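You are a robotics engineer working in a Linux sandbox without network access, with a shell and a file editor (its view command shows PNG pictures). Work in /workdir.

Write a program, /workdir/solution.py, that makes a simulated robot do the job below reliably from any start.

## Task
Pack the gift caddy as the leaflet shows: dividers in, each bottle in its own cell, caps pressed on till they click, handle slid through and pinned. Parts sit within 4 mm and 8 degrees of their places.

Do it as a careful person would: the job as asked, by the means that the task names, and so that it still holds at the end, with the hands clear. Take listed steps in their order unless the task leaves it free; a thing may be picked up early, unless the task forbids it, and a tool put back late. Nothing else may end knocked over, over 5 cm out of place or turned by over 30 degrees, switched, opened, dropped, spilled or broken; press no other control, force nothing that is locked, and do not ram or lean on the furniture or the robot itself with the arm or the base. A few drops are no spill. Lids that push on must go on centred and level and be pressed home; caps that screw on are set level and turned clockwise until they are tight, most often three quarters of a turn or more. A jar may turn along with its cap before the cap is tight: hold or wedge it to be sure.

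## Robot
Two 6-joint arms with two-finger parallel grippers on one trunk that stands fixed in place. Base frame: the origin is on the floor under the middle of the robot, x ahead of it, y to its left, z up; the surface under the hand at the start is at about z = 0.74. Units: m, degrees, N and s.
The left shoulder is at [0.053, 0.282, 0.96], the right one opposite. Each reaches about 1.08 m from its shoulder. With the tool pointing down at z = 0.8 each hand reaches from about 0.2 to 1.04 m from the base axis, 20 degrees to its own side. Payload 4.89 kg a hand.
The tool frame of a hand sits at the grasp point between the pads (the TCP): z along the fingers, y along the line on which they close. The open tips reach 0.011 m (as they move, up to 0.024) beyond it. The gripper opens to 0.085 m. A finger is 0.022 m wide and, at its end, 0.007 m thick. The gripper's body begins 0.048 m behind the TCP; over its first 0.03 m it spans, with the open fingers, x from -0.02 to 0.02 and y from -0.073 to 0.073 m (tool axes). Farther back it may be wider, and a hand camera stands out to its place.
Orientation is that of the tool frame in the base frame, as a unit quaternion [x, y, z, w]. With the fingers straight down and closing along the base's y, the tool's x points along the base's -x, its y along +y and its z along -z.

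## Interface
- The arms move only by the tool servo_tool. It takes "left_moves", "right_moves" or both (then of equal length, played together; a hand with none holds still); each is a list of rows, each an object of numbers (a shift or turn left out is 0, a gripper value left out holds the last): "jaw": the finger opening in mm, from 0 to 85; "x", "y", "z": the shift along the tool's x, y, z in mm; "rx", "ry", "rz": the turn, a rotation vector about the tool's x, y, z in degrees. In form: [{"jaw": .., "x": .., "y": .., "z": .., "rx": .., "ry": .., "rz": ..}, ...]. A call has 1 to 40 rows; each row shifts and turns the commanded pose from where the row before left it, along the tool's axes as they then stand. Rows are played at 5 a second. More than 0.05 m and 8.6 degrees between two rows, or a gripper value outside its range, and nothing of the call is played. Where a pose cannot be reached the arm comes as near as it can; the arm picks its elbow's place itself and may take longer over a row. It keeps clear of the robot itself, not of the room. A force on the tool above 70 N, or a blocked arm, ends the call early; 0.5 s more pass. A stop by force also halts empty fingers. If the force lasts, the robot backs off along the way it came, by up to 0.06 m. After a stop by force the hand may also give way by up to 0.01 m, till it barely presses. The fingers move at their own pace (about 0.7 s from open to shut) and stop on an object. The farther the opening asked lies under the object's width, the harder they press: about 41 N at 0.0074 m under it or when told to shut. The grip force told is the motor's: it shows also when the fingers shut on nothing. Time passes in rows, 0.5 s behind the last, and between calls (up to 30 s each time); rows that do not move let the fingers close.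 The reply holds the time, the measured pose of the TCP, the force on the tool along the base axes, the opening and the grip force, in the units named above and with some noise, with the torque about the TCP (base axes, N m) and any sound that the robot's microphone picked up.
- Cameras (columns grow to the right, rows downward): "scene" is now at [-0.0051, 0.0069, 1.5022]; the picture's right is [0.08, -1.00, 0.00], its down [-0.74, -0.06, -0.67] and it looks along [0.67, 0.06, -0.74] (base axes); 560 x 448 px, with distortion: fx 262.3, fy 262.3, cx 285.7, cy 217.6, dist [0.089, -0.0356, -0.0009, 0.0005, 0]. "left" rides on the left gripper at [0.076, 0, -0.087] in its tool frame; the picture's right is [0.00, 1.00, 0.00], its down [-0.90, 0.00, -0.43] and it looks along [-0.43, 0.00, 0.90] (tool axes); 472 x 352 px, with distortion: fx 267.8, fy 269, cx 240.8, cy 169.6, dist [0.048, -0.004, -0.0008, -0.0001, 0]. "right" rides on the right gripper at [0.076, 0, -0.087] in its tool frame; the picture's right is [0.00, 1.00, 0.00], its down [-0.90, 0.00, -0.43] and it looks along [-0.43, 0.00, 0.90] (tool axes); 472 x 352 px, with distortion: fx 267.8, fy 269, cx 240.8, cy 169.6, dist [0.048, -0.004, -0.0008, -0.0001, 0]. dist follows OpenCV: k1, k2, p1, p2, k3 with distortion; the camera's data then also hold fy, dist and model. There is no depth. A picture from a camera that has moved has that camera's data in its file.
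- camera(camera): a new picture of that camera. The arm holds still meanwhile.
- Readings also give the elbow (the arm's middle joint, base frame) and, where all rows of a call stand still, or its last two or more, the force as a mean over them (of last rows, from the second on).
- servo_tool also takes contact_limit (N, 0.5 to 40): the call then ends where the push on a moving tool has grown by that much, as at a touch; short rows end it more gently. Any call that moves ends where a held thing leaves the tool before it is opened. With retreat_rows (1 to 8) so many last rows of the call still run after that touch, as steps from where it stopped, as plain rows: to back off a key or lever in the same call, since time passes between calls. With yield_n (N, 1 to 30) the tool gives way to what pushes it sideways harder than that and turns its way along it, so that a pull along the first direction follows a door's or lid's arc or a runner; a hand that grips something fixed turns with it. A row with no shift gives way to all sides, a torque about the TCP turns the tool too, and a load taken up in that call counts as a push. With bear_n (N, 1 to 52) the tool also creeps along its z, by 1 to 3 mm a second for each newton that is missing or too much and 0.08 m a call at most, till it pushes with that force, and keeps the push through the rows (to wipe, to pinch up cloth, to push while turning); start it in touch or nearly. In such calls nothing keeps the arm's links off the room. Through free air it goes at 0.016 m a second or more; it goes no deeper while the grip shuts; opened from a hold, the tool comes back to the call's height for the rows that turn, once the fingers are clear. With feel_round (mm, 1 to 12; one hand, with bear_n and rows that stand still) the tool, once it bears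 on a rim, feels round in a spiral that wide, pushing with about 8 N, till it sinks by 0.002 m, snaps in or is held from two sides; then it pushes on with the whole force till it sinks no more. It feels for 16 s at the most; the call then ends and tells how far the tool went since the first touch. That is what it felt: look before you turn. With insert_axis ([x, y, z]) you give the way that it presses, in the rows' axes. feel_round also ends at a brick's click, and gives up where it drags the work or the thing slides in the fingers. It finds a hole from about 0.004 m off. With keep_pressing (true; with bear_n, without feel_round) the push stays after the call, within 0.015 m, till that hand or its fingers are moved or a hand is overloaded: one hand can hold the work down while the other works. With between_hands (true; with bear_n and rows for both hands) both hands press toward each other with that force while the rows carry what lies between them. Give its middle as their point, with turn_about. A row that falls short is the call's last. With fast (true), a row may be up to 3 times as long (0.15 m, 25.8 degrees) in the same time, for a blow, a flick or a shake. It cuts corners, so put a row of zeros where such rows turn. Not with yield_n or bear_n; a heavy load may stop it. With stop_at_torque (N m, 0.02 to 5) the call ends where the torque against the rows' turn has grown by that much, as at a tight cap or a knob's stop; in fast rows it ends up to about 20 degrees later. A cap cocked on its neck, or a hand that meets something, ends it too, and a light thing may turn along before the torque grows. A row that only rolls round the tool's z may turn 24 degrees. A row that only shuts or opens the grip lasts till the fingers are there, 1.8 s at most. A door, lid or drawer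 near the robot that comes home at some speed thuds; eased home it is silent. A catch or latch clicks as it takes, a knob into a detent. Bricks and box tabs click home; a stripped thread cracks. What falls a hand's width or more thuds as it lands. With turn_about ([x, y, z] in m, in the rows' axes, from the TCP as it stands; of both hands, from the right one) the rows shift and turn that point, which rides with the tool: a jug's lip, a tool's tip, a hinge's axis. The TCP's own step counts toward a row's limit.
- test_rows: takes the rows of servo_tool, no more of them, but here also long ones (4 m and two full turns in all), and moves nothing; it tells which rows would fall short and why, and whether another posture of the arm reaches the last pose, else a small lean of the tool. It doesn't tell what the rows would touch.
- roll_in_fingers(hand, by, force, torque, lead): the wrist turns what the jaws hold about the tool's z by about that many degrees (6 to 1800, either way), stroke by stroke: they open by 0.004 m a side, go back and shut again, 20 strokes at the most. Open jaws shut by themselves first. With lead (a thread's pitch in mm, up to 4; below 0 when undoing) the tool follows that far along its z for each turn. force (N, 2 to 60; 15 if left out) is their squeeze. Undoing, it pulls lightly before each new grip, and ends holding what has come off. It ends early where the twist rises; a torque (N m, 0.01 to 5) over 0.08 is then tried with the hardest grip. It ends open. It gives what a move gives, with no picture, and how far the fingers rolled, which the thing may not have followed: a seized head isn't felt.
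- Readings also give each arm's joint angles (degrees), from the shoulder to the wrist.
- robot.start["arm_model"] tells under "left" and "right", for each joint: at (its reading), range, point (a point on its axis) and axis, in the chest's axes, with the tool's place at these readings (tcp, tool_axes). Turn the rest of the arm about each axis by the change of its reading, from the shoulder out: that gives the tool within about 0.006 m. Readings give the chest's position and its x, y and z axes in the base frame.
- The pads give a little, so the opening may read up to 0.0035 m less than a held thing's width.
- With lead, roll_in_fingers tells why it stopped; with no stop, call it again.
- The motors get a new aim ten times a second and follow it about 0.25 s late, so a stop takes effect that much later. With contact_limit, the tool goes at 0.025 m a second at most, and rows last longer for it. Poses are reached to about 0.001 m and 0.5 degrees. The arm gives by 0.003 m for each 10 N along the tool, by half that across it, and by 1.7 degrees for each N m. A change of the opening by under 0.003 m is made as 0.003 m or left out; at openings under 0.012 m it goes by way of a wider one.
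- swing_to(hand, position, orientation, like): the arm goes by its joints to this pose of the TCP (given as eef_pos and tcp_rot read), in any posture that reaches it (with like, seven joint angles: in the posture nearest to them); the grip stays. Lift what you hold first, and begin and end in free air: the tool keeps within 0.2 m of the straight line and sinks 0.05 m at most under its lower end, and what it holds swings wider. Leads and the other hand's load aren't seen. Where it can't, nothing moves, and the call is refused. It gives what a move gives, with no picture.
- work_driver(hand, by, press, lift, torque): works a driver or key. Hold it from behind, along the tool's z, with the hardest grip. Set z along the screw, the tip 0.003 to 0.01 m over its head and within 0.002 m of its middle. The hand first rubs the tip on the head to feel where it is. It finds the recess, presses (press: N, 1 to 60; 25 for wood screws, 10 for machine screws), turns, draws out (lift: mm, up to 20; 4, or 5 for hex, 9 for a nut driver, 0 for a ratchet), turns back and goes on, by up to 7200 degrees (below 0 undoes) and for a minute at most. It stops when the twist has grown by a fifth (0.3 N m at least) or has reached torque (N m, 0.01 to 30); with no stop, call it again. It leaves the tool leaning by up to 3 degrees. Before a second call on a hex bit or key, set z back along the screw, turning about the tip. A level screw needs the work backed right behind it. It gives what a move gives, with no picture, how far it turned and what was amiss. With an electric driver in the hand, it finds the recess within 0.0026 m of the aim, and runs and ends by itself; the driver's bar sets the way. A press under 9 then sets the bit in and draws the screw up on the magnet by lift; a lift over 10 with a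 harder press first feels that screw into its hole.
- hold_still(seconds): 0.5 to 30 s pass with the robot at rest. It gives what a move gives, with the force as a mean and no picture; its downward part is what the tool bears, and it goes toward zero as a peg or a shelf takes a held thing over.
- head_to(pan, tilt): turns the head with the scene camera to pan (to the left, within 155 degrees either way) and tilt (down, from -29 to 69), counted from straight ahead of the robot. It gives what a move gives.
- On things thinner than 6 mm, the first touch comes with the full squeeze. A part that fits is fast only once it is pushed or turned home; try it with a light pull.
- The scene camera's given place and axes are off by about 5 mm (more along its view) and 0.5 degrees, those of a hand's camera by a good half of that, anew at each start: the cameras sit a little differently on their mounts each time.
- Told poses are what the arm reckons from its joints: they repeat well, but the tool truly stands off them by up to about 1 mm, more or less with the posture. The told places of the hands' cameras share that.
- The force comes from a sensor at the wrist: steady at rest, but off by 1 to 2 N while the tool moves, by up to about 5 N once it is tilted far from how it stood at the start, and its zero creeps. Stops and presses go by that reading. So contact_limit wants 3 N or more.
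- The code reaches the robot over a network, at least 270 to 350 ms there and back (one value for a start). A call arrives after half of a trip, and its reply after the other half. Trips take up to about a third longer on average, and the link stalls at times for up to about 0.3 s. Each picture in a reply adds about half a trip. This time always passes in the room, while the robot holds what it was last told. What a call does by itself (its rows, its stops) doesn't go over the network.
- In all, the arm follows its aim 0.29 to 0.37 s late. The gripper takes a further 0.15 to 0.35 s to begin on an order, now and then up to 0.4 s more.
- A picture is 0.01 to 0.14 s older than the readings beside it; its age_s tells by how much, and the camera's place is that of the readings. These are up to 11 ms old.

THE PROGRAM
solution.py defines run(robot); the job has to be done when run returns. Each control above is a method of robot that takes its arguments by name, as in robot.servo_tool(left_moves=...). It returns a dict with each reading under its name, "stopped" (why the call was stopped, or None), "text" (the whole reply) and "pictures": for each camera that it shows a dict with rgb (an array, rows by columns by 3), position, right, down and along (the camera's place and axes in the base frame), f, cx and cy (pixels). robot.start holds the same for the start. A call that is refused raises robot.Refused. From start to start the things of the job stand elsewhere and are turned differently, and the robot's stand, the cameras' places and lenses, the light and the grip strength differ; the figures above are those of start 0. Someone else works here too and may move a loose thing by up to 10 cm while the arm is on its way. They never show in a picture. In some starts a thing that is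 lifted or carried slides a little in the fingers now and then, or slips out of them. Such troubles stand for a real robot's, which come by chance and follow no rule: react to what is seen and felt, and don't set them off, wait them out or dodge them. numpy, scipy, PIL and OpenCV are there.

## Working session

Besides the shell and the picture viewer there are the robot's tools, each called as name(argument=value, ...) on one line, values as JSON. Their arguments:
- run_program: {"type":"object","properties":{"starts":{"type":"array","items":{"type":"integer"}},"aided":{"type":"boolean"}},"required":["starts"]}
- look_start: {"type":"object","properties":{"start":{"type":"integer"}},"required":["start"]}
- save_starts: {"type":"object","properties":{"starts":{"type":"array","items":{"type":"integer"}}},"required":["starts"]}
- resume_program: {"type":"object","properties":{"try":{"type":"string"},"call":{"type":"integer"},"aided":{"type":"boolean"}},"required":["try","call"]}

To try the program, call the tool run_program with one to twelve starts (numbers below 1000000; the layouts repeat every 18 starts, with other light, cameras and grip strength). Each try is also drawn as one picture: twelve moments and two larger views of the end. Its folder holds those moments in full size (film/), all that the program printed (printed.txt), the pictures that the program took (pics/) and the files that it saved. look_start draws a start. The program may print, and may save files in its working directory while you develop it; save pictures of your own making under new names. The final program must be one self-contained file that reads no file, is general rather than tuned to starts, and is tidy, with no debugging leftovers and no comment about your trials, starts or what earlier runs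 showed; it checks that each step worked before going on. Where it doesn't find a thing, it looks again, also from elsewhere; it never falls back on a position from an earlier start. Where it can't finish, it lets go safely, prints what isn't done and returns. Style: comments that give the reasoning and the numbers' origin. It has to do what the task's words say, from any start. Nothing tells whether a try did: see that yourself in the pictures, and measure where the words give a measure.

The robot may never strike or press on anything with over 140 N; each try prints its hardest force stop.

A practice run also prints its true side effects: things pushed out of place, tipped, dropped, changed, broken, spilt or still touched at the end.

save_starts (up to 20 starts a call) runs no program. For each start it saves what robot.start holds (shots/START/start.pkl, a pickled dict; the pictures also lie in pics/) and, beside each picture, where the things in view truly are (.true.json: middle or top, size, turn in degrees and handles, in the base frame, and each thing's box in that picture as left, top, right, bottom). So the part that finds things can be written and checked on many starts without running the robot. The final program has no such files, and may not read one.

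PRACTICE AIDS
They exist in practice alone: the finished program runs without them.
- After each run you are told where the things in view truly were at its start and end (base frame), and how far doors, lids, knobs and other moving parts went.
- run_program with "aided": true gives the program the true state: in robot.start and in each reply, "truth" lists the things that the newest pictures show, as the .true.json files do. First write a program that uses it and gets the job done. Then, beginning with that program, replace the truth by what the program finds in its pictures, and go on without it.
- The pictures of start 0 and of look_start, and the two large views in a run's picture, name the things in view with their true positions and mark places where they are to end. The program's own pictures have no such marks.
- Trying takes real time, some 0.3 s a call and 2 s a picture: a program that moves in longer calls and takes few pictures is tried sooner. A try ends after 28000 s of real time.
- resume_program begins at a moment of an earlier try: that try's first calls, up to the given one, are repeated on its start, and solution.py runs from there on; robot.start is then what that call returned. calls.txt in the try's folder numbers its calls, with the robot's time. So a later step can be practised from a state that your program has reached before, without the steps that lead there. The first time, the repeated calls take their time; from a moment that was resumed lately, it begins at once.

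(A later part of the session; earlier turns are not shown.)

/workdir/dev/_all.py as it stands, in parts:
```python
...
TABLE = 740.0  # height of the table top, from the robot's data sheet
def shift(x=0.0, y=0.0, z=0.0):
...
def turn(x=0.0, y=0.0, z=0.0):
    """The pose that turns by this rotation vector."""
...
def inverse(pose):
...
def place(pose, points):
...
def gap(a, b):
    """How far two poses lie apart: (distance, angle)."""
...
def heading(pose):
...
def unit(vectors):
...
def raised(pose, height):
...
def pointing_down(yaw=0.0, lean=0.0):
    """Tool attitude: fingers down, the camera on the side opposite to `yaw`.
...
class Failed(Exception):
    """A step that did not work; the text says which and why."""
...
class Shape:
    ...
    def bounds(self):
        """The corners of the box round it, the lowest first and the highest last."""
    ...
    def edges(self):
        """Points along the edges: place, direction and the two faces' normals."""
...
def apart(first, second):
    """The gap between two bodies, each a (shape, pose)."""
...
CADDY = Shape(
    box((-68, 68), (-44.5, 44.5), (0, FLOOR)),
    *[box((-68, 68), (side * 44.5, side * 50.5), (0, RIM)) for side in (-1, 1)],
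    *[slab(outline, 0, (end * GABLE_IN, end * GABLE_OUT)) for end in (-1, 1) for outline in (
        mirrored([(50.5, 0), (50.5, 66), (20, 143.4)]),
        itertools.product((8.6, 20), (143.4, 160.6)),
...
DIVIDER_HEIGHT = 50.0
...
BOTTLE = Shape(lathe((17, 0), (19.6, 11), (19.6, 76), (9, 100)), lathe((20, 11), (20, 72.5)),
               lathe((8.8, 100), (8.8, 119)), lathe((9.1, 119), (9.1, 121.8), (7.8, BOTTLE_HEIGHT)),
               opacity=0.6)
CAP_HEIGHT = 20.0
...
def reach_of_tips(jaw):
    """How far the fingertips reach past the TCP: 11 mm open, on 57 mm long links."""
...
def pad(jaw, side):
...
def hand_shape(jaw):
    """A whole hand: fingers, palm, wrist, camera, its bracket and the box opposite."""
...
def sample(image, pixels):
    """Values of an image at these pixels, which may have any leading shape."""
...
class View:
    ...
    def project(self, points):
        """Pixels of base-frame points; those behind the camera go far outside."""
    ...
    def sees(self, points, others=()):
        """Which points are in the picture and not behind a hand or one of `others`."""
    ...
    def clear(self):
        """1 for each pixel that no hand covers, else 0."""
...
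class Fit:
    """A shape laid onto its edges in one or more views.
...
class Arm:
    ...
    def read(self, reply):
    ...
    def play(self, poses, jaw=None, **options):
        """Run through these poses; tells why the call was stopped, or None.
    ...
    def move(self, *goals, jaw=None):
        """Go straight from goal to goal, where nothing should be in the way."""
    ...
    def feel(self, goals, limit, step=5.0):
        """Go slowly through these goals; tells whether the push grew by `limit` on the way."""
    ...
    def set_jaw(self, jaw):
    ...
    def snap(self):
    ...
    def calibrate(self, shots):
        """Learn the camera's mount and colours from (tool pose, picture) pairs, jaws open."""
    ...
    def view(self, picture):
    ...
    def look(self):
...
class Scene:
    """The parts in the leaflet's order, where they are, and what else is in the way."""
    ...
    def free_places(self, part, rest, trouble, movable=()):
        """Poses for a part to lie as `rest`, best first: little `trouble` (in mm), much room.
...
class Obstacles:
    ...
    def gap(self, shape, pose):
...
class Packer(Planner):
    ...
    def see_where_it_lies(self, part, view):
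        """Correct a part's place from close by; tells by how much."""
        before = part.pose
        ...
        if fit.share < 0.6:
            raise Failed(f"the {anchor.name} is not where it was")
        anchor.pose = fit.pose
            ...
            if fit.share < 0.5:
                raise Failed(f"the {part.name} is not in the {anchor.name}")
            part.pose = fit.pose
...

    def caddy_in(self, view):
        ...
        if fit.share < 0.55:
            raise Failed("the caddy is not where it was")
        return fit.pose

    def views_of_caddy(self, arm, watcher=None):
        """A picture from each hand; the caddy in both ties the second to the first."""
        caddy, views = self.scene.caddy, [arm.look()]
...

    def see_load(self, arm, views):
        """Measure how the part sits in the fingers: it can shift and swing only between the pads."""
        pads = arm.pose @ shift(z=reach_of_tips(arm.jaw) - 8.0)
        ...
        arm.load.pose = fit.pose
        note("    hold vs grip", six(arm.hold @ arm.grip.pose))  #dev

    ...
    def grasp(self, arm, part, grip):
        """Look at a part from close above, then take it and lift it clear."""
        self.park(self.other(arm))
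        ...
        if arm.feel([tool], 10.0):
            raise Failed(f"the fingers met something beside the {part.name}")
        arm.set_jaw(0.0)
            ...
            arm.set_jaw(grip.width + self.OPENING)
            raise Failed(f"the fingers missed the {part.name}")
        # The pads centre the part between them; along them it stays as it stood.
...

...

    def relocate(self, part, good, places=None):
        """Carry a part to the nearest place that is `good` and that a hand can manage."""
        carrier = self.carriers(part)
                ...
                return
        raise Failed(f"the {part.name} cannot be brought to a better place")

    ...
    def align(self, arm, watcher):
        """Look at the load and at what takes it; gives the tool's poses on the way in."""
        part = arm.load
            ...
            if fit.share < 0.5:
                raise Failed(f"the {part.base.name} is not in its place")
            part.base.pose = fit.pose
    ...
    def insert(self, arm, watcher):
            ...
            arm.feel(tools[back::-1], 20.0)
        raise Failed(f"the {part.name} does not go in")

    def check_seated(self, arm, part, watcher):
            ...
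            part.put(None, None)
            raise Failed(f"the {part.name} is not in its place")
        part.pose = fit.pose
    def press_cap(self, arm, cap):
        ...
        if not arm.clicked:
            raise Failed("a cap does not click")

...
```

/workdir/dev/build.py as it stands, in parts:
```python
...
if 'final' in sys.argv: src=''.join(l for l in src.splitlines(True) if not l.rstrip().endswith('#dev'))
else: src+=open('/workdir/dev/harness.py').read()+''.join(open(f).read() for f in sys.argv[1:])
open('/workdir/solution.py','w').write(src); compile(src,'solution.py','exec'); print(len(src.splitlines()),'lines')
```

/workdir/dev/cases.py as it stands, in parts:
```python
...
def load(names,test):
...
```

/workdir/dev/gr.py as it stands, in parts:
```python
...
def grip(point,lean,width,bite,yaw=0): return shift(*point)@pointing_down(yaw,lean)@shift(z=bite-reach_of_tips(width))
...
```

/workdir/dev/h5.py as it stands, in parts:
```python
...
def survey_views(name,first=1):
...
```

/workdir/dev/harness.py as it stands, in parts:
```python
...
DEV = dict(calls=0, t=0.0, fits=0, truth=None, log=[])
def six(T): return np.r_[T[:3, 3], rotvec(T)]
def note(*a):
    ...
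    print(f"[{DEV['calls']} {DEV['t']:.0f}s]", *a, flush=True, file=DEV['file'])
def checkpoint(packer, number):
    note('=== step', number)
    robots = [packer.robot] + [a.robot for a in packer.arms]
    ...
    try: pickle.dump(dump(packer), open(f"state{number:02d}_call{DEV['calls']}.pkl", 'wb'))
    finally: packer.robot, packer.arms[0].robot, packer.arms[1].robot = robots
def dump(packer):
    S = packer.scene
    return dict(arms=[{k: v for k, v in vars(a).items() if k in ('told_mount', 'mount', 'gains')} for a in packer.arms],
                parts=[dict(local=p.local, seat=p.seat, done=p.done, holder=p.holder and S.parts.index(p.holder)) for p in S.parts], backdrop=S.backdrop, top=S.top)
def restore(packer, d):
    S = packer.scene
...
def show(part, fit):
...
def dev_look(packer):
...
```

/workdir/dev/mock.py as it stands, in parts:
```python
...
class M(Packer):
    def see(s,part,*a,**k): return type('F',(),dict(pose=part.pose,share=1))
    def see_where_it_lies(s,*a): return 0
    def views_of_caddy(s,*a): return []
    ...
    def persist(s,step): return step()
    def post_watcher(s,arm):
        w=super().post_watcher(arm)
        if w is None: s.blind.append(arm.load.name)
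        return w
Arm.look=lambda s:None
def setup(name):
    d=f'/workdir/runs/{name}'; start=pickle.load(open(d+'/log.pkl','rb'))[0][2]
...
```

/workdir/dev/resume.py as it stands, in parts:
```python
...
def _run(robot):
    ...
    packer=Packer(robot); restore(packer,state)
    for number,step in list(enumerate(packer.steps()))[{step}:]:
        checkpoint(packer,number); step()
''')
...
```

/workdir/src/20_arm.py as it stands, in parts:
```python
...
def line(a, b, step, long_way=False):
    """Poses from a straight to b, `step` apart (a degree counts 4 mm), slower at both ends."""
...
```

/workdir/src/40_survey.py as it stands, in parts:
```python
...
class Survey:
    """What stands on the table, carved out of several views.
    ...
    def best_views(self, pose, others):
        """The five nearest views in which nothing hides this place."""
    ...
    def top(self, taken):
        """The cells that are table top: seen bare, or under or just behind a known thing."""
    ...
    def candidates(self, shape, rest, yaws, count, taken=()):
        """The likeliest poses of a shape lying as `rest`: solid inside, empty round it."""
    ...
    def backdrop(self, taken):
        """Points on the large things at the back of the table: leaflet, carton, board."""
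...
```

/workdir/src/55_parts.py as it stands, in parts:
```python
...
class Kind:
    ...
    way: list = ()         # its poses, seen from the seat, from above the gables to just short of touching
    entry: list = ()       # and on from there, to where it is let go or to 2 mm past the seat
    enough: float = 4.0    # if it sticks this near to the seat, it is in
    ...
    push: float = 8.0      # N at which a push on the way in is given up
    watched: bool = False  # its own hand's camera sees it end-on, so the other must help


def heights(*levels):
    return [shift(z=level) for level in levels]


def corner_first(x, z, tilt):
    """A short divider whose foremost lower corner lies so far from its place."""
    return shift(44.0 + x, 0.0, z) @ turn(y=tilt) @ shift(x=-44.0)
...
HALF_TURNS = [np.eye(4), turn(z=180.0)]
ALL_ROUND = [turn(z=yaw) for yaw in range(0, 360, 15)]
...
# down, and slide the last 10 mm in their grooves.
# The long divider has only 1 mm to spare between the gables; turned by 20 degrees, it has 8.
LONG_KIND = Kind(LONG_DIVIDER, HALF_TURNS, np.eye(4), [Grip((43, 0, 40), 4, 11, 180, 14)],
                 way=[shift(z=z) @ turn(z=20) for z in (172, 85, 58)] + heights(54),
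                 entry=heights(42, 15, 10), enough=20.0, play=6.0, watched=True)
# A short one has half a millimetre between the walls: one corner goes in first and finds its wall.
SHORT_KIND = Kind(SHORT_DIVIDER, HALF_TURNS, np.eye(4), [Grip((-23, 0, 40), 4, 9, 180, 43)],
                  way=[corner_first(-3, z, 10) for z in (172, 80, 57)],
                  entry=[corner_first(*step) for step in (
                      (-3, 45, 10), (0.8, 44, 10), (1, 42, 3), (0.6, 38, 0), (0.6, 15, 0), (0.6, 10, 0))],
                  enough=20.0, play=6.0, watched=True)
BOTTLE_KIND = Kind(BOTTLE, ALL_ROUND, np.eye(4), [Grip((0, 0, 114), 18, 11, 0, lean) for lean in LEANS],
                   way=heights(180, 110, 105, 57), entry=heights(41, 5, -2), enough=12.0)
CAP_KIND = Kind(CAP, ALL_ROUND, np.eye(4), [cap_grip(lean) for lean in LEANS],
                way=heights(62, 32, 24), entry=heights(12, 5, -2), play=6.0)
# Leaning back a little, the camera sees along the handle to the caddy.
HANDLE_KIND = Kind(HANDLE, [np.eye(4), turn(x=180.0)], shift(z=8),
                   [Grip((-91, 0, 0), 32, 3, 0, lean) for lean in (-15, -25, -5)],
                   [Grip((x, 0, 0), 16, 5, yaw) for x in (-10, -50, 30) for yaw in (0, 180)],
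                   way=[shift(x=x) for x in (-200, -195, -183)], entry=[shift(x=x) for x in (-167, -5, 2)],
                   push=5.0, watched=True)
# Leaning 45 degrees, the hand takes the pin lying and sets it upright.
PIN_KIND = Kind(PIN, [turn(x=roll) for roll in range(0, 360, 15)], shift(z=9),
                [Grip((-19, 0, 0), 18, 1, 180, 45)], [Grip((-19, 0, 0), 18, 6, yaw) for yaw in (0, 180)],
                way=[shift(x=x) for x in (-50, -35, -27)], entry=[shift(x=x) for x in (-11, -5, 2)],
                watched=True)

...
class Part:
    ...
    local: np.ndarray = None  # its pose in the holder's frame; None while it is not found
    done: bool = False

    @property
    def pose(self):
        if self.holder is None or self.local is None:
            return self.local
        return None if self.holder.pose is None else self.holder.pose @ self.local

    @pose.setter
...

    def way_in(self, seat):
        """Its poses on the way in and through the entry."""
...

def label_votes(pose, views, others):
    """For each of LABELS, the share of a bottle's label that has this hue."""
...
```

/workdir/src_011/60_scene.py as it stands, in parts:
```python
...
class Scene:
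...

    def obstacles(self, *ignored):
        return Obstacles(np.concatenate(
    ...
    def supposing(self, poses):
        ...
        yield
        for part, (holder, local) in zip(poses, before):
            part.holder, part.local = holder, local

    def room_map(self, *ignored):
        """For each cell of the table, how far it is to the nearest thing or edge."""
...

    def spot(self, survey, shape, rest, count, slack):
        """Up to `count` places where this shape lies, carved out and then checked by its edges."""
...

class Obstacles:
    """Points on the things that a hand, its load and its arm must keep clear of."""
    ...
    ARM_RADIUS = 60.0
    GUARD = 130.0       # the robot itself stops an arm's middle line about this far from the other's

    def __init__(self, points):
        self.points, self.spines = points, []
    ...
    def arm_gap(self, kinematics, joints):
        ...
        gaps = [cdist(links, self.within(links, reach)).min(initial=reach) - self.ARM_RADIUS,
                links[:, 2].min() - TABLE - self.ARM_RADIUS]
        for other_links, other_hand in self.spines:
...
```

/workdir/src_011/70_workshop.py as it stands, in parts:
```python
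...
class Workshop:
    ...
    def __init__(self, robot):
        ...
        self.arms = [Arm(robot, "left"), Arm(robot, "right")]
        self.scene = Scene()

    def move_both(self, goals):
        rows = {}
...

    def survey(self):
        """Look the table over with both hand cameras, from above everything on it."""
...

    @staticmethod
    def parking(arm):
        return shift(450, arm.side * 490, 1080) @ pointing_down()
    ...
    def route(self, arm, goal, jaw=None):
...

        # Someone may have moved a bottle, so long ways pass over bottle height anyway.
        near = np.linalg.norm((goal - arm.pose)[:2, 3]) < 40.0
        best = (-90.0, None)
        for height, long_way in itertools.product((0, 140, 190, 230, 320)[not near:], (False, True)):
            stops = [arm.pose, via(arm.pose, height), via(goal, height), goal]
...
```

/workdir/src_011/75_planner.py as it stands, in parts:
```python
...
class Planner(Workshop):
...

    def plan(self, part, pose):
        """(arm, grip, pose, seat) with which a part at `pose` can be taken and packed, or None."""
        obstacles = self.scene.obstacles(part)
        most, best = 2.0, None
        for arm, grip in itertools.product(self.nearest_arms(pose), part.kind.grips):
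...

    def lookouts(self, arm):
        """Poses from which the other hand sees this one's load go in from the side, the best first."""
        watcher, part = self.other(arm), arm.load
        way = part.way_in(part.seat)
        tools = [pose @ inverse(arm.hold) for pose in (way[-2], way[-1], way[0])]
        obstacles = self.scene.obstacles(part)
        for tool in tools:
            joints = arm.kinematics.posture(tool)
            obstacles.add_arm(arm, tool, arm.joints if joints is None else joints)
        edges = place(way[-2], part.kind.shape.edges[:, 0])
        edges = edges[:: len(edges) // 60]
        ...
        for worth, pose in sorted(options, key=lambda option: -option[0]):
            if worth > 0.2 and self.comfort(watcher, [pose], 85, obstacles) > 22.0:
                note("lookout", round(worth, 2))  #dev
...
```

```bash
cd /workdir && python3 - <<'E'
def sub(f,a,b):
    s=open(f).read(); assert s.count(a)==1,(f,a,s.count(a)); open(f,'w').write(s.replace(a,b))
def between(f,a,b,new):
    s=open(f).read(); i=s.index(a); j=s.index(b,i); open(f,'w').write(s[:i]+new+s[j:])
f='src/55_parts.py'
sub(f,'''    watched: bool = False  # its own hand's camera sees it end-on, so the other must help
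''','''    watched: bool = False  # its own hand's camera sees it end-on, so the other must help
    crown: tuple = None    # where a fingertip may press it home
    colour: tuple = None   # as the cameras see it under neutral light

    @property
    def inward(self):
        """The direction in which it goes home, in its own frame."""
        return unit((self.entry[-1] - self.entry[-2])[:3, 3])
''')
sub(f,"entry=heights(42, 15, 10), enough=20.0, play=6.0, watched=True)","entry=heights(42, 15, 10), enough=20.0, play=6.0, watched=True,\n                 crown=(43, 0, DIVIDER_HEIGHT), colour=(68, 43, 24))")
sub(f,"                  enough=20.0, play=6.0, watched=True)","                  enough=20.0, play=6.0, watched=True, crown=(-23, 0, DIVIDER_HEIGHT), colour=(68, 43, 24))")
sub(f,"way=heights(62, 32, 24), entry=heights(12, 5, -2), play=6.0)","way=heights(62, 32, 24), entry=heights(12, 5, -2), play=6.0,\n                crown=(0, 0, CAP_HEIGHT), colour=(205, 165, 82))")
sub(f,'''way=[shift(x=x) for x in (-200, -195, -183)], entry=[shift(x=x) for x in (-167, -5, 2)],
                   push=5.0, watched=True)''','''way=[shift(-200, 0, 35), shift(x=-195), shift(x=-183)],
                   entry=[shift(x=x) for x in (-167, -5, 3)],
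                   push=5.0, watched=True, crown=(-100, 0, 0), colour=(89, 68, 60))''')
sub(f,'''for x in (-11, -5, 2)],
                watched=True)''','''for x in (-11, -5, 2)],
                watched=True, crown=(-26, 0, 0), colour=(137, 107, 53))''')
sub(f,"or to 2 mm past the seat","or a little past the seat")
sub(f,'''    def way_in(self, seat):''','''    @property
    def short_by(self):
        """How far it has still to go to its seat."""
        return (inverse(self.pose) @ self.base.pose @ self.seat)[:3, 3] @ self.kind.inward

    def way_in(self, seat):''')

f='src/60_scene.py'
sub(f,'''    def obstacles(self, *ignored):''','''    def missing(self):
        return [part for part in self.parts if part.pose is None]

    def obstacles(self, *ignored):''')
sub(f,'''        yield
        for part, (holder, local) in zip(poses, before):
            part.holder, part.local = holder, local
''','''        try:
            yield
        finally:
            for part, (holder, local) in zip(poses, before):
                part.holder, part.local = holder, local
''')
between(f,'    def spot(self','class Obstacles','''    def fit(self, part, views, slack, frame=None, pose=None):
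        """Lay a part onto its edges, beginning at `pose` or where it is believed to be."""
        with self.supposing({part: part.pose if pose is None else pose}):
            others = [other.body for other in self.parts if other is not part and other.pose is not None]
            fit = Fit(*part.body, views, slack, others, frame)
            show(part, fit)  #dev
        return fit

    def fit_on_table(self, part, views, slack, pose=None):
        """Fit a part that can only have slid and turned on what it stands on."""
        pose = part.pose if pose is None else pose
        # The same slack at the ends of a long part means less of a turn.
        yaw = min(np.degrees(slack / np.abs(part.kind.shape.bounds[:, :2]).max()), 12.0)
        if part.kind.twins is ALL_ROUND and abs(pose[2, 2]) > 0.9:
            yaw = 0.0
        return self.fit(part, views, (slack, slack, 0, 0, 0, yaw), shift(*pose[:3, 3]), pose)

    def spot(self, survey, part, count=1):
        """Up to `count` places where such a part lies, carved out and then checked by its edges."""
        kind, fits = part.kind, []
        turns = kind.twins is not ALL_ROUND
        for score, pose in survey.candidates(kind.shape, kind.rest, range(0, 360, 6) if turns else [0],
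                                             count + 5, self.bodies()):
            views = survey.best_views(pose, self.bodies())
            fit = max((self.fit_on_table(part, views, 9.0, pose @ twin) for twin in HALF_TURNS[:1 + turns]),
                      key=lambda fit: fit.share)
            note("  spot", part.name, round(score, 2), round(fit.share, 2), fit.count, fit.pose[:2, 3], has_colour(kind, fit.pose, views, self.bodies()))  #dev
            if fit.share > 0.45 and has_colour(kind, fit.pose, views, self.bodies()):
                fits.append((score + fit.share, fit.pose))
        poses = []
        for _, pose in sorted(fits, key=lambda fit: -fit[0]):
            if all(apart((kind.shape, other), (kind.shape, pose)) > 0.0 for other in poses):
                poses.append(pose)
        return poses[:count]

    def identify(self, survey):
        """Forget the parts that are no longer where they were, and search for all that are missing."""
        for part in self.parts:
            if part.holder is None and part.pose is not None:
                fit = self.fit_on_table(part, survey.best_views(part.pose, self.bodies(part)), 4.0)
                part.pose = fit.pose if fit.share > 0.55 else None
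        if self.caddy.pose is None:
            for pose in self.spot(survey, self.caddy):
                front = label_in_front(pose, survey.views, self.bodies())
                if front is not None:
                    self.caddy.pose = pose if front else pose @ turn(z=180.0)
        self.read_rack(survey)
        for part in self.missing():
            if part.tried and part.base.pose is not None:
                self.look_in_seat(survey, part)
        self.find_bottles(survey)
        for kind in (HANDLE_KIND, LONG_KIND, SHORT_KIND, CAP_KIND, PIN_KIND):
            lost = [part for part in self.parts if part.kind is kind and part.local is None]
            if lost:
                for part, pose in zip(lost, self.spot(survey, lost[0], len(lost))):
                    part.pose = pose

    def read_rack(self, survey):
        """The dividers stand in the rack 35 mm apart and 6 mm up."""
        rack = self.rack
        if rack.pose is None:
            for divider in self.dividers:
                if divider.holder is rack:
                    divider.put(None, None)
            rack.pose = next(iter(self.spot(survey, rack)), None)
        if rack.pose is None:
            return
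        views = sorted(survey.views, key=lambda view: np.linalg.norm(view.eye - rack.pose[:3, 3]))[:6]
        for divider in self.dividers:
            if divider.local is None:
                taken = [other.local[1, 3] for other in self.dividers if other.holder is rack]
                fit = max((self.fit(divider, views, (1, 1.5, 0, 0, 0, 1), pose=rack.pose @ shift(0, y, 6))
                           for y in (35, 0, -35) if all(abs(y - other) > 10.0 for other in taken)),
                          key=lambda fit: fit.share)
                if fit.share > 0.5:
                    divider.put(rack, fit.pose)

    def look_in_seat(self, survey, part):
        """A part that got lost on its way in may have dropped into its place."""
        seat = part.base.pose @ part.seat
        views = sorted(survey.views, key=lambda view: np.linalg.norm(view.eye - seat[:3, 3]))[:8]
        fit = self.fit(part, views, np.r_[1.5 + 4.0 * np.abs(part.kind.inward), 0, 0, 0],
                       pose=seat @ shift(*(-4.0 * part.kind.inward)))
        if fit.share > 0.6 and has_colour(part.kind, fit.pose, views, self.bodies()):
            part.put(part.base, fit.pose)

    def find_bottles(self, survey):
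        lost = [bottle for bottle in self.bottles if bottle.local is None]
        if lost:
            poses = self.spot(survey, lost[0], len(lost))
            wanted = [self.bottles.index(bottle) for bottle in lost]
            votes = np.array([label_votes(pose, survey.views, self.bodies() + [
                (BOTTLE, other) for other in poses if other is not pose]) for pose in poses]).reshape(-1, 6)
            note(votes)  #dev
            for row, column in zip(*linear_sum_assignment(-votes[:, wanted])):
                if votes[row, wanted[column]] > 0.15:
                    lost[column].pose = poses[row]


''')
sub(f,'''    GUARD = 130.0       # the robot itself stops an arm's middle line about this far from the other's
''','''    GUARD = 130.0       # the robot itself stops an arm's middle line about this far from the other's
    TRUNK = 260.0       # and a wrist about this far from the trunk's axis
''')
sub(f,'''                links[:, 2].min() - TABLE - self.ARM_RADIUS]''','''                links[:, 2].min() - TABLE - self.ARM_RADIUS, np.hypot(*links[-8:, :2].T).min() - self.TRUNK]''')
f='src/55_parts.py'
sub(f,"    done: bool = False\n","    tried: bool = False       # it has been taken up to be packed\n    done: bool = False\n")
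sub(f,'''def label_votes(''','''def has_colour(kind, pose, views, others):
    """Whether the pictures show this kind's colour, in any light, at the inside of such a part."""
    if kind.colour is None:
        return True
    points = place(pose, np.concatenate([(corners + corners.mean(0)) / 2.0 for corners in kind.shape.solids]))
    colours = [sample(view.colour, view.project(points))[view.sees(points, others)] for view in views]
    if sum(map(len, colours)) == 0:
        return False
    ratios = np.log(np.median(np.concatenate(colours), axis=0) + 10.0) - np.log(np.add(kind.colour, 10.0))
    note("   colour", np.round(100 * ratios.mean()), np.round(100 * np.ptp(ratios)))  #dev
    return abs(ratios.mean()) < 0.8 and np.ptp(ratios) < 0.5


def label_votes(''')

f='src/70_workshop.py'
between(f,'    def survey(self','    @staticmethod\n    def parking','''    def take_views(self, ahead, outward, twist):
        """Pictures from both hands at the outlooks, which are shifted and turned by so much."""
        shots = [[(arm.pose, self.robot.start["pictures"][arm.name])] if arm.mount is None else []
                 for arm in self.arms]
        for x, y, z, yaw, lean in self.OUTLOOKS:
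            self.move_both([shift(x + ahead, self.MIDDLE + arm.side * (y + outward - self.MIDDLE), z)
                            @ pointing_down(arm.side * (yaw + twist), lean) for arm in self.arms])
            for arm, taken in zip(self.arms, shots):
                taken.append((arm.pose, arm.snap()))
        self.move_both([self.parking(arm) for arm in self.arms])
        views = []
        for arm, taken in zip(self.arms, shots):
            if arm.mount is None:
                arm.calibrate(taken)
            views += [arm.view(picture)[1] for _, picture in taken]
        return views

    def survey(self):
        """Look the table over from above everything on it, and from elsewhere while a part is missing."""
        scene, views = self.scene, []
        for offset in ((0, 0, 0), (-70, 0, -20), (-30, 70, 15)):
            views += self.take_views(*offset)
            survey = Survey(views)
            scene.identify(survey)
            scene.backdrop = survey.backdrop(scene.bodies())
            scene.top = survey.top(scene.bodies())
            note("survey: missing", [part.name for part in scene.missing()])  #dev
            if not scene.missing():
                break

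''')
sub(f,'''        # Someone may have moved a bottle, so long ways pass over bottle height anyway.''','''        # Someone may have moved a thing, so long ways pass over the caddy's height anyway.''')
sub(f,"(0, 140, 190, 230, 320)","(0, 185, 230, 320)")

f='src/75_planner.py'
sub(f,'''        way = part.way_in(part.seat)
        tools = [pose @ inverse(arm.hold) for pose in (way[-2], way[-1], way[0])]
''','''        way = part.way_in(part.seat)
        gate = way[len(part.kind.way) - 1]
        tools = [pose @ inverse(arm.hold) for pose in (gate, way[-1], way[0])]
''')
sub(f,"edges = place(way[-2], part","edges = place(gate, part")
E
python3 dev/build.py; cat dev/lib.py | head -20; grep -n "def views_of\|def load" -A6 dev/cases.py | head -30; python3 dev/gr3.py | sed 's/np.float64//g' | cut -c1-150
```

```text
1868 lines
import glob,pickle,sys,time
src=''.join(open(f).read() for f in sorted(glob.glob('/workdir/src/*.py')))
open('/workdir/dev/_all.py','w').write(src)
sys.path.insert(0,'/workdir/dev')
from _all import *
from PIL import Image, ImageDraw
np.set_printoptions(suppress=True,linewidth=200,precision=2)
def tcp_of(r,h):
    T=shift(*np.multiply(r[h+'_eef_pos'],1000)); T[:3,:3]=Rotation.from_quat(r[h+'_tcp_rot']).as_matrix(); return T
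def six(T): return np.r_[T[:3,3],rotvec(T)]
def tile(ims,out,cols):
    ims=[Image.fromarray(i) if isinstance(i,np.ndarray) else i for i in ims]
    rows=[ims[i:i+cols] for i in range(0,len(ims),cols)]
    W=Image.new('RGB',(max(sum(i.width+3 for i in r) for r in rows),sum(max(i.height for i in r)+3 for r in rows)))
    y=0
    for r in rows:
        x=0
        for i in r: W.paste(i,(x,y)); x+=i.width+3
        y+=max(i.height for i in r)+3
    W.save(out)
5:def views_of(c):
6-    out=[]
7-    for v in c['views']:
8-        m=v['matrix']; w=View(dict(rgb=v['rgb'],f=m[0,0],fy=m[1,1],cx=m[0,2],cy=m[1,2],dist=v['dist']),v['pose'],v['colour_gain'],[(shp(a),b) for a,b in v['hands']]); out.append(w)
9-    return out
10-def others_of(c): return [(shp(a),b) for a,b in c['others']]
11:def load(names,test):
12-    for n in names:
13-        seen=set()
14-        for c in pickle.load(open(f'/workdir/cases/{n}.pkl','rb')):
15-            if test(c) and (c['call'],c['shape']) not in seen: seen.add((c['call'],c['shape'])); yield c
16-R011=['011_start%d'%k for k in (2,3,5,6,8,9,10,12,14)]
LONG: rows = offsets z, cols = yaw
172 [(0, (40.0), (10.0)), (10, (39.8), (10.0)), (15, (39.3), (10.0)), (20, (38.6), (12.0))] y13 40.0
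150 [(0, (21.3), (1.0)), (10, (19.8), (1.7)), (15, (18.7), (2.8)), (20, (18.6), (4.4))] y13 21.3
130 [(0, (12.5), (1.0)), (10, (10.5), (1.7)), (15, (9.9), (2.8)), (20, (9.6), (4.4))] y13 12.5
110 [(0, (12.5), (1.0)), (10, (10.0), (1.7)), (15, (10.8), (2.8)), (20, (10.3), (4.4))] y13 12.5
90 [(0, (12.9), (1.0)), (10, (11.7), (1.7)), (15, (11.2), (2.8)), (20, (9.6), (4.4))] y13 12.5
75 [(0, (14.2), (1.0)), (10, (11.7), (1.7)), (15, (11.3), (2.8)), (20, (9.2), (4.4))] y13 12.6
62 [(0, (14.7), (1.0)), (10, (11.7), (1.7)), (15, (11.3), (2.8)), (20, (9.2), (4.4))] y13 12.5
40 [(0, (14.7), (1.0)), (10, (11.7), (1.7)), (15, (11.1), (2.8)), (20, (8.0), (4.4))] y13 14.7
25 [(0, (14.8), (1.0)), (10, (11.7), (1.7)), (15, (10.2), (2.8)), (20, (7.1), (4.4))] y13 13.0
13 [(0, (7.4), (1.0)), (10, (7.2), (1.7)), (15, (7.3), (2.8)), (20, (6.9), (4.4))] y13 7.4
SHORT
-23 170 [(0, (34.2)), (6, (39.9)), (10, (40.0))]
-23 150 [(0, (26.5)), (6, (26.5)), (10, (28.6))]
-23 130 [(0, (26.5)), (6, (26.5)), (10, (26.5))]
-23 110 [(0, (26.5)), (6, (26.5)), (10, (26.5))]
-23 90 [(0, (18.6)), (6, (18.9)), (10, (19.6))]
-23 70 [(0, (15.2)), (6, (9.7)), (10, (7.4))]
-23 55 [(0, (13.4)), (6, (9.7)), (10, (6.6))]
-23 40 [(0, (10.5)), (6, (6.9)), (10, (5.4))]
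-23 25 [(0, (7.3)), (6, (4.6)), (10, (1.9))]
-23 13 [(0, (4.6)), (6, (2.1)), (10, (-0.4))]
23 170 [(0, (34.2)), (6, (39.9)), (10, (40.0))]
23 150 [(0, (26.5)), (6, (26.5)), (10, (28.6))]
23 130 [(0, (26.5)), (6, (26.5)), (10, (26.5))]
23 110 [(0, (26.5)), (6, (26.5)), (10, (26.5))]
23 90 [(0, (18.6)), (6, (18.9)), (10, (19.6))]
23 70 [(0, (15.2)), (6, (9.7)), (10, (7.4))]
23 55 [(0, (13.4)), (6, (9.7)), (10, (6.6))]
23 40 [(0, (10.5)), (6, (6.9)), (10, (5.4))]
23 25 [(0, (7.3)), (6, (4.6)), (10, (1.9))]
23 13 [(0, (4.6)), (6, (2.1)), (10, (-0.4))]
```

```bash
cd /workdir && sed -i 's/turned by 20 degrees, it has 8\./turned by 20 degrees, it has 4./' src/55_parts.py && cat > src/80_job.py <<'E'


# ---------------------------------------------------------------------------
# Handling the parts
# ---------------------------------------------------------------------------

class Handler(Planner):

    # -- seeing

    def see_where_it_lies(self, part, view):
        """Correct a part's place from close by; tells by how much."""
        scene, before = self.scene, part.pose
        # A divider in the rack is seen edge-on, the rack itself plainly.
        anchor = part.holder or part
        fit = scene.fit_on_table(anchor, [view], 8.0)
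        if fit.share < 0.6:
            anchor.pose = None
            raise Failed(f"the {anchor.name} is not where it was")
        anchor.pose = fit.pose
        if anchor is not part:
            fit = scene.fit(part, [view], (0.5, 1.5, 0, 0, 0, 1))
            if fit.share < 0.5:
                part.put(None, None)
                raise Failed(f"the {part.name} is not in the {anchor.name}")
            part.pose = fit.pose
        return max(gap(before, part.pose))

    def caddy_in(self, view):
        # Height and tilt are left a little free: they take up the arm's own errors.
        fit = self.scene.fit(self.scene.caddy, [view], (6, 6, 2, 0.4, 0.4, 4))
        return fit.pose if fit.share > 0.55 else None

    def views_of_caddy(self, arm, watcher):
        """A picture from each hand; the caddy in both ties the second to the first."""
        views = [arm.look()]
        pose = self.caddy_in(views[0])
        if pose is None:
            raise Failed("the caddy is not where it was")
        self.scene.caddy.pose = pose
        if watcher:
            view = watcher.look()
            view.hands.append((hand_shape(arm.jaw), arm.pose))
            seen = self.caddy_in(view)
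            if seen is not None:
                view.pose = pose @ inverse(seen) @ view.pose
                views.append(view)
        return views

    def cautious_fit(self, part, views, tight, wide, start, frame=None):
        """The fit near where a part should be, unless one farther off is plainly better.

        Given much slack, one picture lets a part drift along the line of sight.
        """
        near = self.scene.fit(part, views, tight, frame)
        far = self.scene.fit(part, views, wide, frame, start)
        return far if far.share > near.share + 0.2 / len(views) else near

    def see_load(self, arm, views):
        """Measure how the part sits in the fingers: it can shift and swing only between the pads."""
        part, pads = arm.load, arm.pose @ shift(z=reach_of_tips(arm.jaw) - 8.0)
        give = 1.0 if len(views) > 1 else 0.3
        fit = self.cautious_fit(part, views, (give, 0.3, give, 0.15, 0.15, 0.15), (3, 0.3, 6, 0.3, 6, 0.3),
                                raised(part.pose, -3.0), pads)
        if fit.share < 0.5:
            raise Failed(f"the {part.name} has shifted in the fingers")
        part.pose = fit.pose
        note("    hold vs grip", six(arm.hold @ arm.grip.pose))  #dev

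    # -- taking and leaving

    def grasp(self, arm, part, grip):
        """Look at a part from close above, then take it and lift it clear."""
        self.park(self.other(arm))
        for _ in range(3):
            self.travel(arm, raised(part.pose @ grip.pose, self.HOVER), jaw=grip.width + self.OPENING)
            if self.see_where_it_lies(part, arm.look()) < 4.0:
                break
        tool = part.pose @ grip.pose
        arm.move(raised(tool, 32.0))
        if arm.feel([tool], 10.0):
            raise Failed(f"the fingers met something beside the {part.name}")
        arm.set_jaw(0.0)
        note("  grasp", six(inverse(tool) @ arm.pose), "w", round(arm.width, 1), arm.force)  #dev
        # The pads give, so the opening may read up to 3.5 mm less than the width.
        if not max(grip.width - 4.0, 0.5 * grip.width) < arm.width < grip.width + 2.0:
            arm.set_jaw(grip.width + self.OPENING)
            raise Failed(f"the fingers missed the {part.name}")
        # The pads centre the part between them; along them it stays as it stood.
        miss = (inverse(tool) @ arm.pose)[:3, 3]
        arm.load, arm.grip = part, grip
        part.holder, part.local = arm, shift(-miss[0], 0.0, -miss[2]) @ inverse(grip.pose)
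        # Even the full caddy weighs less than this limit.
        if arm.feel([raised(arm.pose, 25.0)], 18.0):
            self.release(arm, None, None)
            raise Failed(f"the {part.name} is caught on something")

    def release(self, arm, holder, pose):
        part, arm.load = arm.load, None
        part.put(holder, pose)
        arm.set_jaw(arm.grip.width + part.kind.play)

    def put_down(self, arm, pose):
        self.travel(arm, raised(pose, 20.0) @ inverse(arm.hold))
        # If the picture is of no help, the touch will do.
        with contextlib.suppress(Failed):
            self.see_load(arm, [arm.look()])
        arm.feel([raised(pose, height) @ inverse(arm.hold) for height in (10.0, -3.0)], 4.0, 2.0)
        note("  down", six(inverse(pose) @ arm.load.pose), arm.force)  #dev
        self.release(arm, None, pose)
        arm.move(raised(arm.pose, self.HOVER))

    def places_near(self, part, trouble=lambda x, y: 0.0):
        x0, y0 = part.pose[:2, 3]
        return itertools.islice(self.scene.free_places(
            part, part.kind.rest, lambda x, y, yaw: math.hypot(x - x0, y - y0) + trouble(x, y)), 3000)

    def relocate(self, part, good, places=None):
        """Carry a part to the nearest place that is `good` and that a hand can manage."""
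        carrier = self.carriers(part)
        for goal in places or self.places_near(part):
            way = good(goal) and carrier(goal)
            if way:
                arm, grip, part.pose, goal = way
                note("relocate", part.name, goal[:2, 3], round(heading(goal)), arm.name)  #dev
                self.grasp(arm, part, grip)
                self.put_down(arm, goal)
                self.see_where_it_lies(part, arm.look())
                return
        raise Failed(f"the {part.name} cannot be brought to a better place")

    def set_aside(self, arm):
        """Put the load on the table, away from the caddy: someone may have moved that by 100 mm."""
        part, caddy = arm.load, self.scene.caddy
        obstacles, berth = self.scene.obstacles(part), 0.0 if part is caddy else 300.0
        x0, y0 = caddy.pose[:2, 3]
        for goal in self.places_near(part, lambda x, y: 4.0 * max(berth - math.hypot(x - x0, y - y0), 0.0)):
            room, goal = self.best_pick(arm, part, goal, arm.grip, obstacles)
            if room > 8.0 and self.route(arm, raised(goal, 20.0) @ inverse(arm.hold)):
                note("set aside", part.name, goal[:2, 3], round(heading(goal)), arm.name)  #dev
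                self.put_down(arm, goal)
                return
        raise Failed(f"there is no place for the {part.name}")

    def settle_caddy(self):
        """Unless the hands have room round the caddy as it stands, bring it to where they have."""
        scene = self.scene
        if scene.caddy.pose is None:
            raise Failed("the caddy is not to be seen")
        if self.serves(scene.caddy.pose, {}):
            return
        station, in_the_way = self.choose_station()
        for part in list(in_the_way):
            self.relocate(part, lambda pose: apart((CADDY, station), (part.kind.shape, pose)) > 40.0
                          and self.serves(station, {**in_the_way, part: pose}))
            del in_the_way[part]
        self.relocate(scene.caddy, lambda pose: True, [station])

    # -- packing

    def post_watcher(self, arm, part, grip):
        """Bring the other hand's camera round to the side, if it is needed and has room."""
        watcher = self.other(arm)
        if part.kind.watched:
            for pose in itertools.islice(self.lookouts(arm, part, grip), 6):
                with contextlib.suppress(Failed):
                    self.travel(watcher, pose, 85.0)
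                    return watcher
            self.park(watcher)
        return None

    def align(self, arm, watcher):
        """Look at the load and at what takes it; gives the tool's poses on the way in."""
        part, scene = arm.load, self.scene
        views = self.views_of_caddy(arm, watcher)
        if part.base is not scene.caddy:
            fit = scene.fit(part.base, views, (2, 2, 0.5, 0, 0, 0))
            if fit.share < 0.5:
                raise Failed(f"the {part.base.name} is not in its place")
            part.base.pose = fit.pose
        self.see_load(arm, views)
        note("  off", six(inverse(part.base.pose @ part.seat) @ part.pose))  #dev
        tools = [pose @ inverse(arm.hold) for pose in part.way_in(part.seat)]
        obstacles = scene.obstacles(part)
        if min(obstacles.gap(hand_shape(arm.jaw), tool) for tool in tools) < 0.0:
            raise Failed(f"the hand has no room to put the {part.name} in")
        return tools

    def push_home(self, arm, watcher, tools, search):
        """Slide the load from the gate through its entry; tells whether it got in."""
        part = arm.load
        inward = unit((tools[-1] - tools[-2])[:3, 3])
        # Slowly where it enters and where it ends, so that a stop comes in time.
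        steps = [3.0] + [2.0] * (len(tools) - 3) + [5.0, 2.0]
        poses = [pose for a, b, step in zip([arm.pose] + tools, tools, steps) for pose in line(a, b, step)]
        for _ in range(5):
            before = part.short_by
            stopped = arm.play(poses, contact_limit=part.kind.push)
            note("  end", six(inverse(part.base.pose @ part.seat) @ part.pose), arm.force)  #dev
            if not stopped or part.short_by < 3.0:
                return True
            poses = poses[min(range(len(poses)), key=lambda k: sum(gap(poses[k], arm.pose))):]
            # A mere graze lets it go on at the next push.
            if part.short_by > before - 1.5:
                if not search:
                    break
                search, start = False, arm.pose
                arm.play([arm.pose] * 2, bear_n=10.0, feel_round=4.0,
                         insert_axis=(inward @ arm.pose[:3, :3]).tolist())
                moved = (arm.pose - start)[:3, 3]
                poses = [shift(*(moved - inward * (moved @ inward))) @ pose for pose in poses
                         if (pose - arm.pose)[:3, 3] @ inward > 0.0] or [arm.pose]
                note("  felt", moved)  #dev
        return part.short_by < part.kind.enough

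    def back_out(self, arm, tools):
        """Take the load out the way it came, so gently that the caddy (3.5 N) stays down."""
        for _ in range(3):
            nearest = min(range(len(tools)), key=lambda k: sum(gap(tools[k], arm.pose)))
            if not arm.feel(tools[max(nearest - 1, 1):0:-1], 4.0):
                arm.move(tools[0])
                return
        part = arm.load
        self.release(arm, None, None)
        raise Failed(f"the {part.name} is stuck")

    def insert(self, arm, watcher):
        part, kind = arm.load, arm.load.kind
        gate = len(kind.way) - 1
        for attempt in range(4):
            tools = self.align(arm, watcher)
            arm.move(*tools[:2])
            try:
                if not arm.feel(tools[2:gate + 1], 8.0):
                    # At the gate a cap hides the bottle's mouth, and a second look adds nothing.
                    if kind is not CAP_KIND:
                        tools = self.align(arm, watcher)
                    # What has to find a round hole may feel for it, once looking alone has failed.
                    if self.push_home(arm, watcher, tools[gate:], attempt > 0 and kind in (CAP_KIND, PIN_KIND)):
                        self.release(arm, part.base, part.base.pose @ part.seat)
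                        arm.move(shift(*(-4.0 * part.pose[:3, :3] @ kind.inward)) @ raised(arm.pose, self.HOVER))
                        return
            finally:
                if arm.load:
                    self.back_out(arm, tools)
        raise Failed(f"the {part.name} does not go in")

    def see_seated(self, arm, part, watcher):
        """Measure a part that has been let go in its place; tells how far it stands proud."""
        views, inward = self.views_of_caddy(arm, watcher), part.kind.inward
        part.pose = part.base.pose @ part.seat
        reach = part.kind.enough / 2.0 + 2.0
        fit = self.cautious_fit(part, views, (2, 2, 2, 0, 0, 0), np.r_[2.0 + reach * np.abs(inward), 0, 0, 0],
                                part.pose @ shift(*(-reach * inward)))
        if fit.share < 0.5:
            part.put(None, None)
            raise Failed(f"the {part.name} is not in its place")
        part.pose = fit.pose
        note("  seated", part.name, six(inverse(part.base.pose @ part.seat) @ part.pose))  #dev
        return part.short_by

    def press(self, arm, part, force):
        """Press a part home with the shut fingertips: in the grip the pads slide from 25 N on."""
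        inward, crown = part.pose[:3, :3] @ part.kind.inward, place(part.pose, part.kind.crown)
        # The hand keeps the attitude in which it brought the part, as that has room.
        above, tips = arm.pose, place(arm.pose, np.r_[pad(0.0, -1), pad(0.0, 1)])
        tips = tips[tips[:, 2] < tips[:, 2].min() + 8.0]
        foremost = tips[tips @ inward > (tips @ inward).max() - 1.0].mean(0)

        def at(depth):
            return shift(*(crown - foremost + depth * inward)) @ above

        arm.move(at(-40.0), jaw=0.0)
        arm.move(at(-8.0))
        rest = arm.force
        arm.feel([at(max(part.short_by, 0.0) + 4.0)], min(force, 8.0), 2.0)
        # The arm gives, so that each of these steps adds only some 4 to 8 N.
        for _ in range(14):
            pushed = (rest - arm.force) @ inward
            note("  press", round((arm.pose - at(0))[:3, 3] @ inward, 1), arm.force, arm.clicked)  #dev
            if arm.clicked or force <= 8.0 or pushed > force:
                break
            arm.feel([shift(*(2.5 * inward)) @ arm.pose], 20.0, 1.5)
        arm.move(at(-20.0), above)


# ---------------------------------------------------------------------------
# The job
# ---------------------------------------------------------------------------

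class Packer(Handler):

    ATTEMPTS = 6

    def bring(self, part):
        """Take a part and put it in; gives the hand that did it and the one that watches."""
        plan = self.plan(part, part.pose)
        if plan is None:
            self.settle_caddy()
            if self.plan(part, part.pose) is None:
                self.relocate(part, lambda pose: self.plan(part, pose, 5.0))
            plan = self.plan(part, part.pose)
        if plan is None:
            raise Failed(f"no hand can pack the {part.name}")
        arm, grip, part.pose, part.seat = plan
        self.grasp(arm, part, grip)
        part.tried = True
        self.travel(arm, part.way_in(part.seat)[0] @ inverse(arm.hold))
        watcher = self.post_watcher(arm, part, grip)
        self.insert(arm, watcher)
        return arm, watcher

    def revisit(self, part):
        """Go back over a part that is in its place already, but has not been checked or pressed."""
        obstacles = self.scene.obstacles(part)
        (_, seat), arm, grip = max(((self.best_seat(arm, part, grip, obstacles), arm, grip)
                                    for arm in self.arms for grip in part.kind.grips), key=lambda way: way[0][0])
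        if seat is None:
            raise Failed(f"no hand can reach the {part.name}")
        part.seat = seat
        self.park(self.other(arm))
        self.travel(arm, raised(part.way_in(seat)[-1] @ grip.pose, self.HOVER), grip.width + part.kind.play)
        return arm, self.post_watcher(arm, part, grip)

    def pack(self, part):
        for thing in (part.base, part):
            if thing.pose is None:
                raise Failed(f"the {thing.name} is not to be seen")
        arm, watcher = self.revisit(part) if part.holder is part.base else self.bring(part)
        proud = self.see_seated(arm, part, watcher)
        if part.kind is CAP_KIND:
            # Push fits take up to 45 N.
            self.press(arm, part, 52.0)
            if not any(arm.clicked for arm in self.arms):
                raise Failed("a cap does not click")
        else:
            if proud > 1.5 and part.kind.crown:
                self.press(arm, part, part.kind.push)
                proud = self.see_seated(arm, part, watcher)
            # The job allows 4 mm; a little is kept back for the measurement.
            if proud > 3.5:
                raise Failed(f"the {part.name} is not right home")
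        part.done = True

    def clear_hands(self):
        """Put down what is held and take both hands out of the way, the empty and the higher first."""
        for arm in sorted(self.arms, key=lambda arm: (arm.load is not None, -arm.pose[2, 3])):
            if not self.route(arm, self.parking(arm)):
                arm.feel([raised(arm.pose, self.HOVER)], 8.0)
            if arm.load:
                self.set_aside(arm)
            self.park(arm)

    def persist(self, step):
        """Do a step; after each setback, look at everything anew and try again."""
        for arm in self.arms:
            arm.clicked = False
        for self.setbacks in range(self.ATTEMPTS):
            try:
                if self.setbacks:
                    self.clear_hands()
                    self.survey()
                return step()
            except (Failed, self.robot.Refused) as trouble:
                print(f"Setback: {trouble}.")
                note("TROUBLE", trouble)  #dev
                dev_look(self)  #dev
        raise Failed(f"a step failed {self.ATTEMPTS} times")

    def steps(self):
        packing = [functools.partial(self.pack, part) for part in self.scene.parts if part.base]
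        return [self.survey, self.settle_caddy] + packing + [self.clear_hands]


def run(robot):
    packer = Packer(robot)
    try:
        for step in packer.steps():
            checkpoint(packer)  #dev
            packer.persist(step)
    except Failed as trouble:
        print(f"Giving up, as {trouble}.")
        with contextlib.suppress(Failed, robot.Refused):
            packer.clear_hands()
    undone = [part.name for part in packer.scene.parts if part.base and not part.done]
    print("Not packed: " + ", ".join(undone) + "." if undone else "The caddy is packed.")
E
python3 - <<'E'
def sub(f,a,b):
    s=open(f).read(); assert s.count(a)==1,(f,a,s.count(a)); open(f,'w').write(s.replace(a,b))
f='/workdir/src/80_job.py'
sub(f,"def push_home(self, arm, watcher, tools, search)","def push_home(self, arm, tools, search)")
sub(f,"self.push_home(arm, watcher, tools[gate:], attempt","self.push_home(arm, tools[gate:], attempt")
f='/workdir/src/75_planner.py'
sub(f,"def plan(self, part, pose):","def plan(self, part, pose, least=2.0):")
sub(f,"most, best = 2.0, None","most, best = least, None")
sub(f,'''    def lookouts(self, arm):
        """Poses from which the other hand sees this one's load go in from the side, the best first."""
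        watcher, part = self.other(arm), arm.load
''','''    def lookouts(self, arm, part, grip):
        """Poses from which the other hand sees this one put a part in from the side, the best first."""
        watcher = self.other(arm)
''')
sub(f,"tools = [pose @ inverse(arm.hold) for pose in (gate, way[-1], way[0])]","tools = [pose @ grip.pose for pose in (gate, way[-1], way[0])]")
sub(f,'''            if worth > 0.2 and self.comfort(watcher, [pose], 85, obstacles) > 22.0:''','''            # The setback may have been that the arms were in each other's way.
            if worth > 0.2 and self.comfort(watcher, [pose], 85, obstacles) > (35.0 if self.setbacks else 22.0):''')
sub('/workdir/src/70_workshop.py',"        self.scene = Scene()\n","        self.scene = Scene()\n        self.setbacks = 0  # in the present step\n")
f='/workdir/dev/harness.py'
sub(f,'''def checkpoint(packer, number):
''','''def checkpoint(packer):
    number = DEV['step'] = DEV.get('step', -1) + 1
''')
sub(f,"done=p.done,","done=p.done, tried=p.tried,")
sub('/workdir/dev/resume.py','''    for number,step in list(enumerate(packer.steps()))[{step}:]:
        checkpoint(packer,number); step()''','''    DEV['step']={step}-1
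    for step in packer.steps()[{step}:]:
        checkpoint(packer); packer.persist(step)''')
f='/workdir/dev/mock.py'
sub(f,'''    def see(s,part,*a,**k): return type('F',(),dict(pose=part.pose,share=1))
''','''    def see_seated(s,*a): return 0
''')
sub(f,'''    def post_watcher(s,arm):
        w=super().post_watcher(arm)
        if w is None: s.blind.append(arm.load.name)''','''    def post_watcher(s,arm,part,grip):
        w=super().post_watcher(arm,part,grip)
        if w is None and part.kind.watched: s.blind.append(part.name)''')
sub(f,"Arm.look=lambda s:None","Arm.look=lambda s:None\nScene.fit=lambda s,part,*a,**k:type('F',(),dict(pose=part.pose,share=1))")
E
python3 dev/build.py; cat > dev/idt.py <<'E'
from h5 import *
import json
L=[]; _all.note=lambda *a:L.append(' '.join(map(str,a)))
for n in sys.argv[1:]:
    V,st=survey_views(n); S=Scene(); t=time.time(); L.clear(); sv=Survey(V); S.identify(sv)
    old=Scene()
    for p,v in zip(old.parts,st['parts']): p.local=v['local']; p.holder=None if v['holder'] is None else old.parts[v['holder']]
    d=[max([min([np.linalg.norm((p.pose-q.pose)[:3,3]) for q in old.parts if q.kind is p.kind and q.pose is not None and (p.kind is not BOTTLE_KIND or q.name==p.name)] or [999]) for p in S.parts if p.pose is not None])]
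    print(n,'missing',[p.name for p in S.missing()],'maxdiff',np.round(d,1),f'{time.time()-t:.0f}s',flush=True)
    open(f'/tmp/idt_{n}.txt','w').write('\n'.join(L))
E
cd dev; (python3 idt.py 011_start{1,2,3,4,5,6} > /tmp/a1 2>&1 &  sleep 3; python3 idt.py 011_start{8,9,10,12,13,14} > /tmp/a2 2>&1; wait); cat /tmp/a1 /tmp/a2
```

```text
1970 lines
Traceback (most recent call last):
  File "/workdir/dev/idt.py", line 3, in <module>
    L=[]; _all.note=lambda *a:L.append(' '.join(map(str,a)))
          ^^^^
NameError: name '_all' is not defined. Did you mean: 'all'?
Traceback (most recent call last):
  File "/workdir/dev/idt.py", line 3, in <module>
    L=[]; _all.note=lambda *a:L.append(' '.join(map(str,a)))
          ^^^^
NameError: name '_all' is not defined. Did you mean: 'all'?
```

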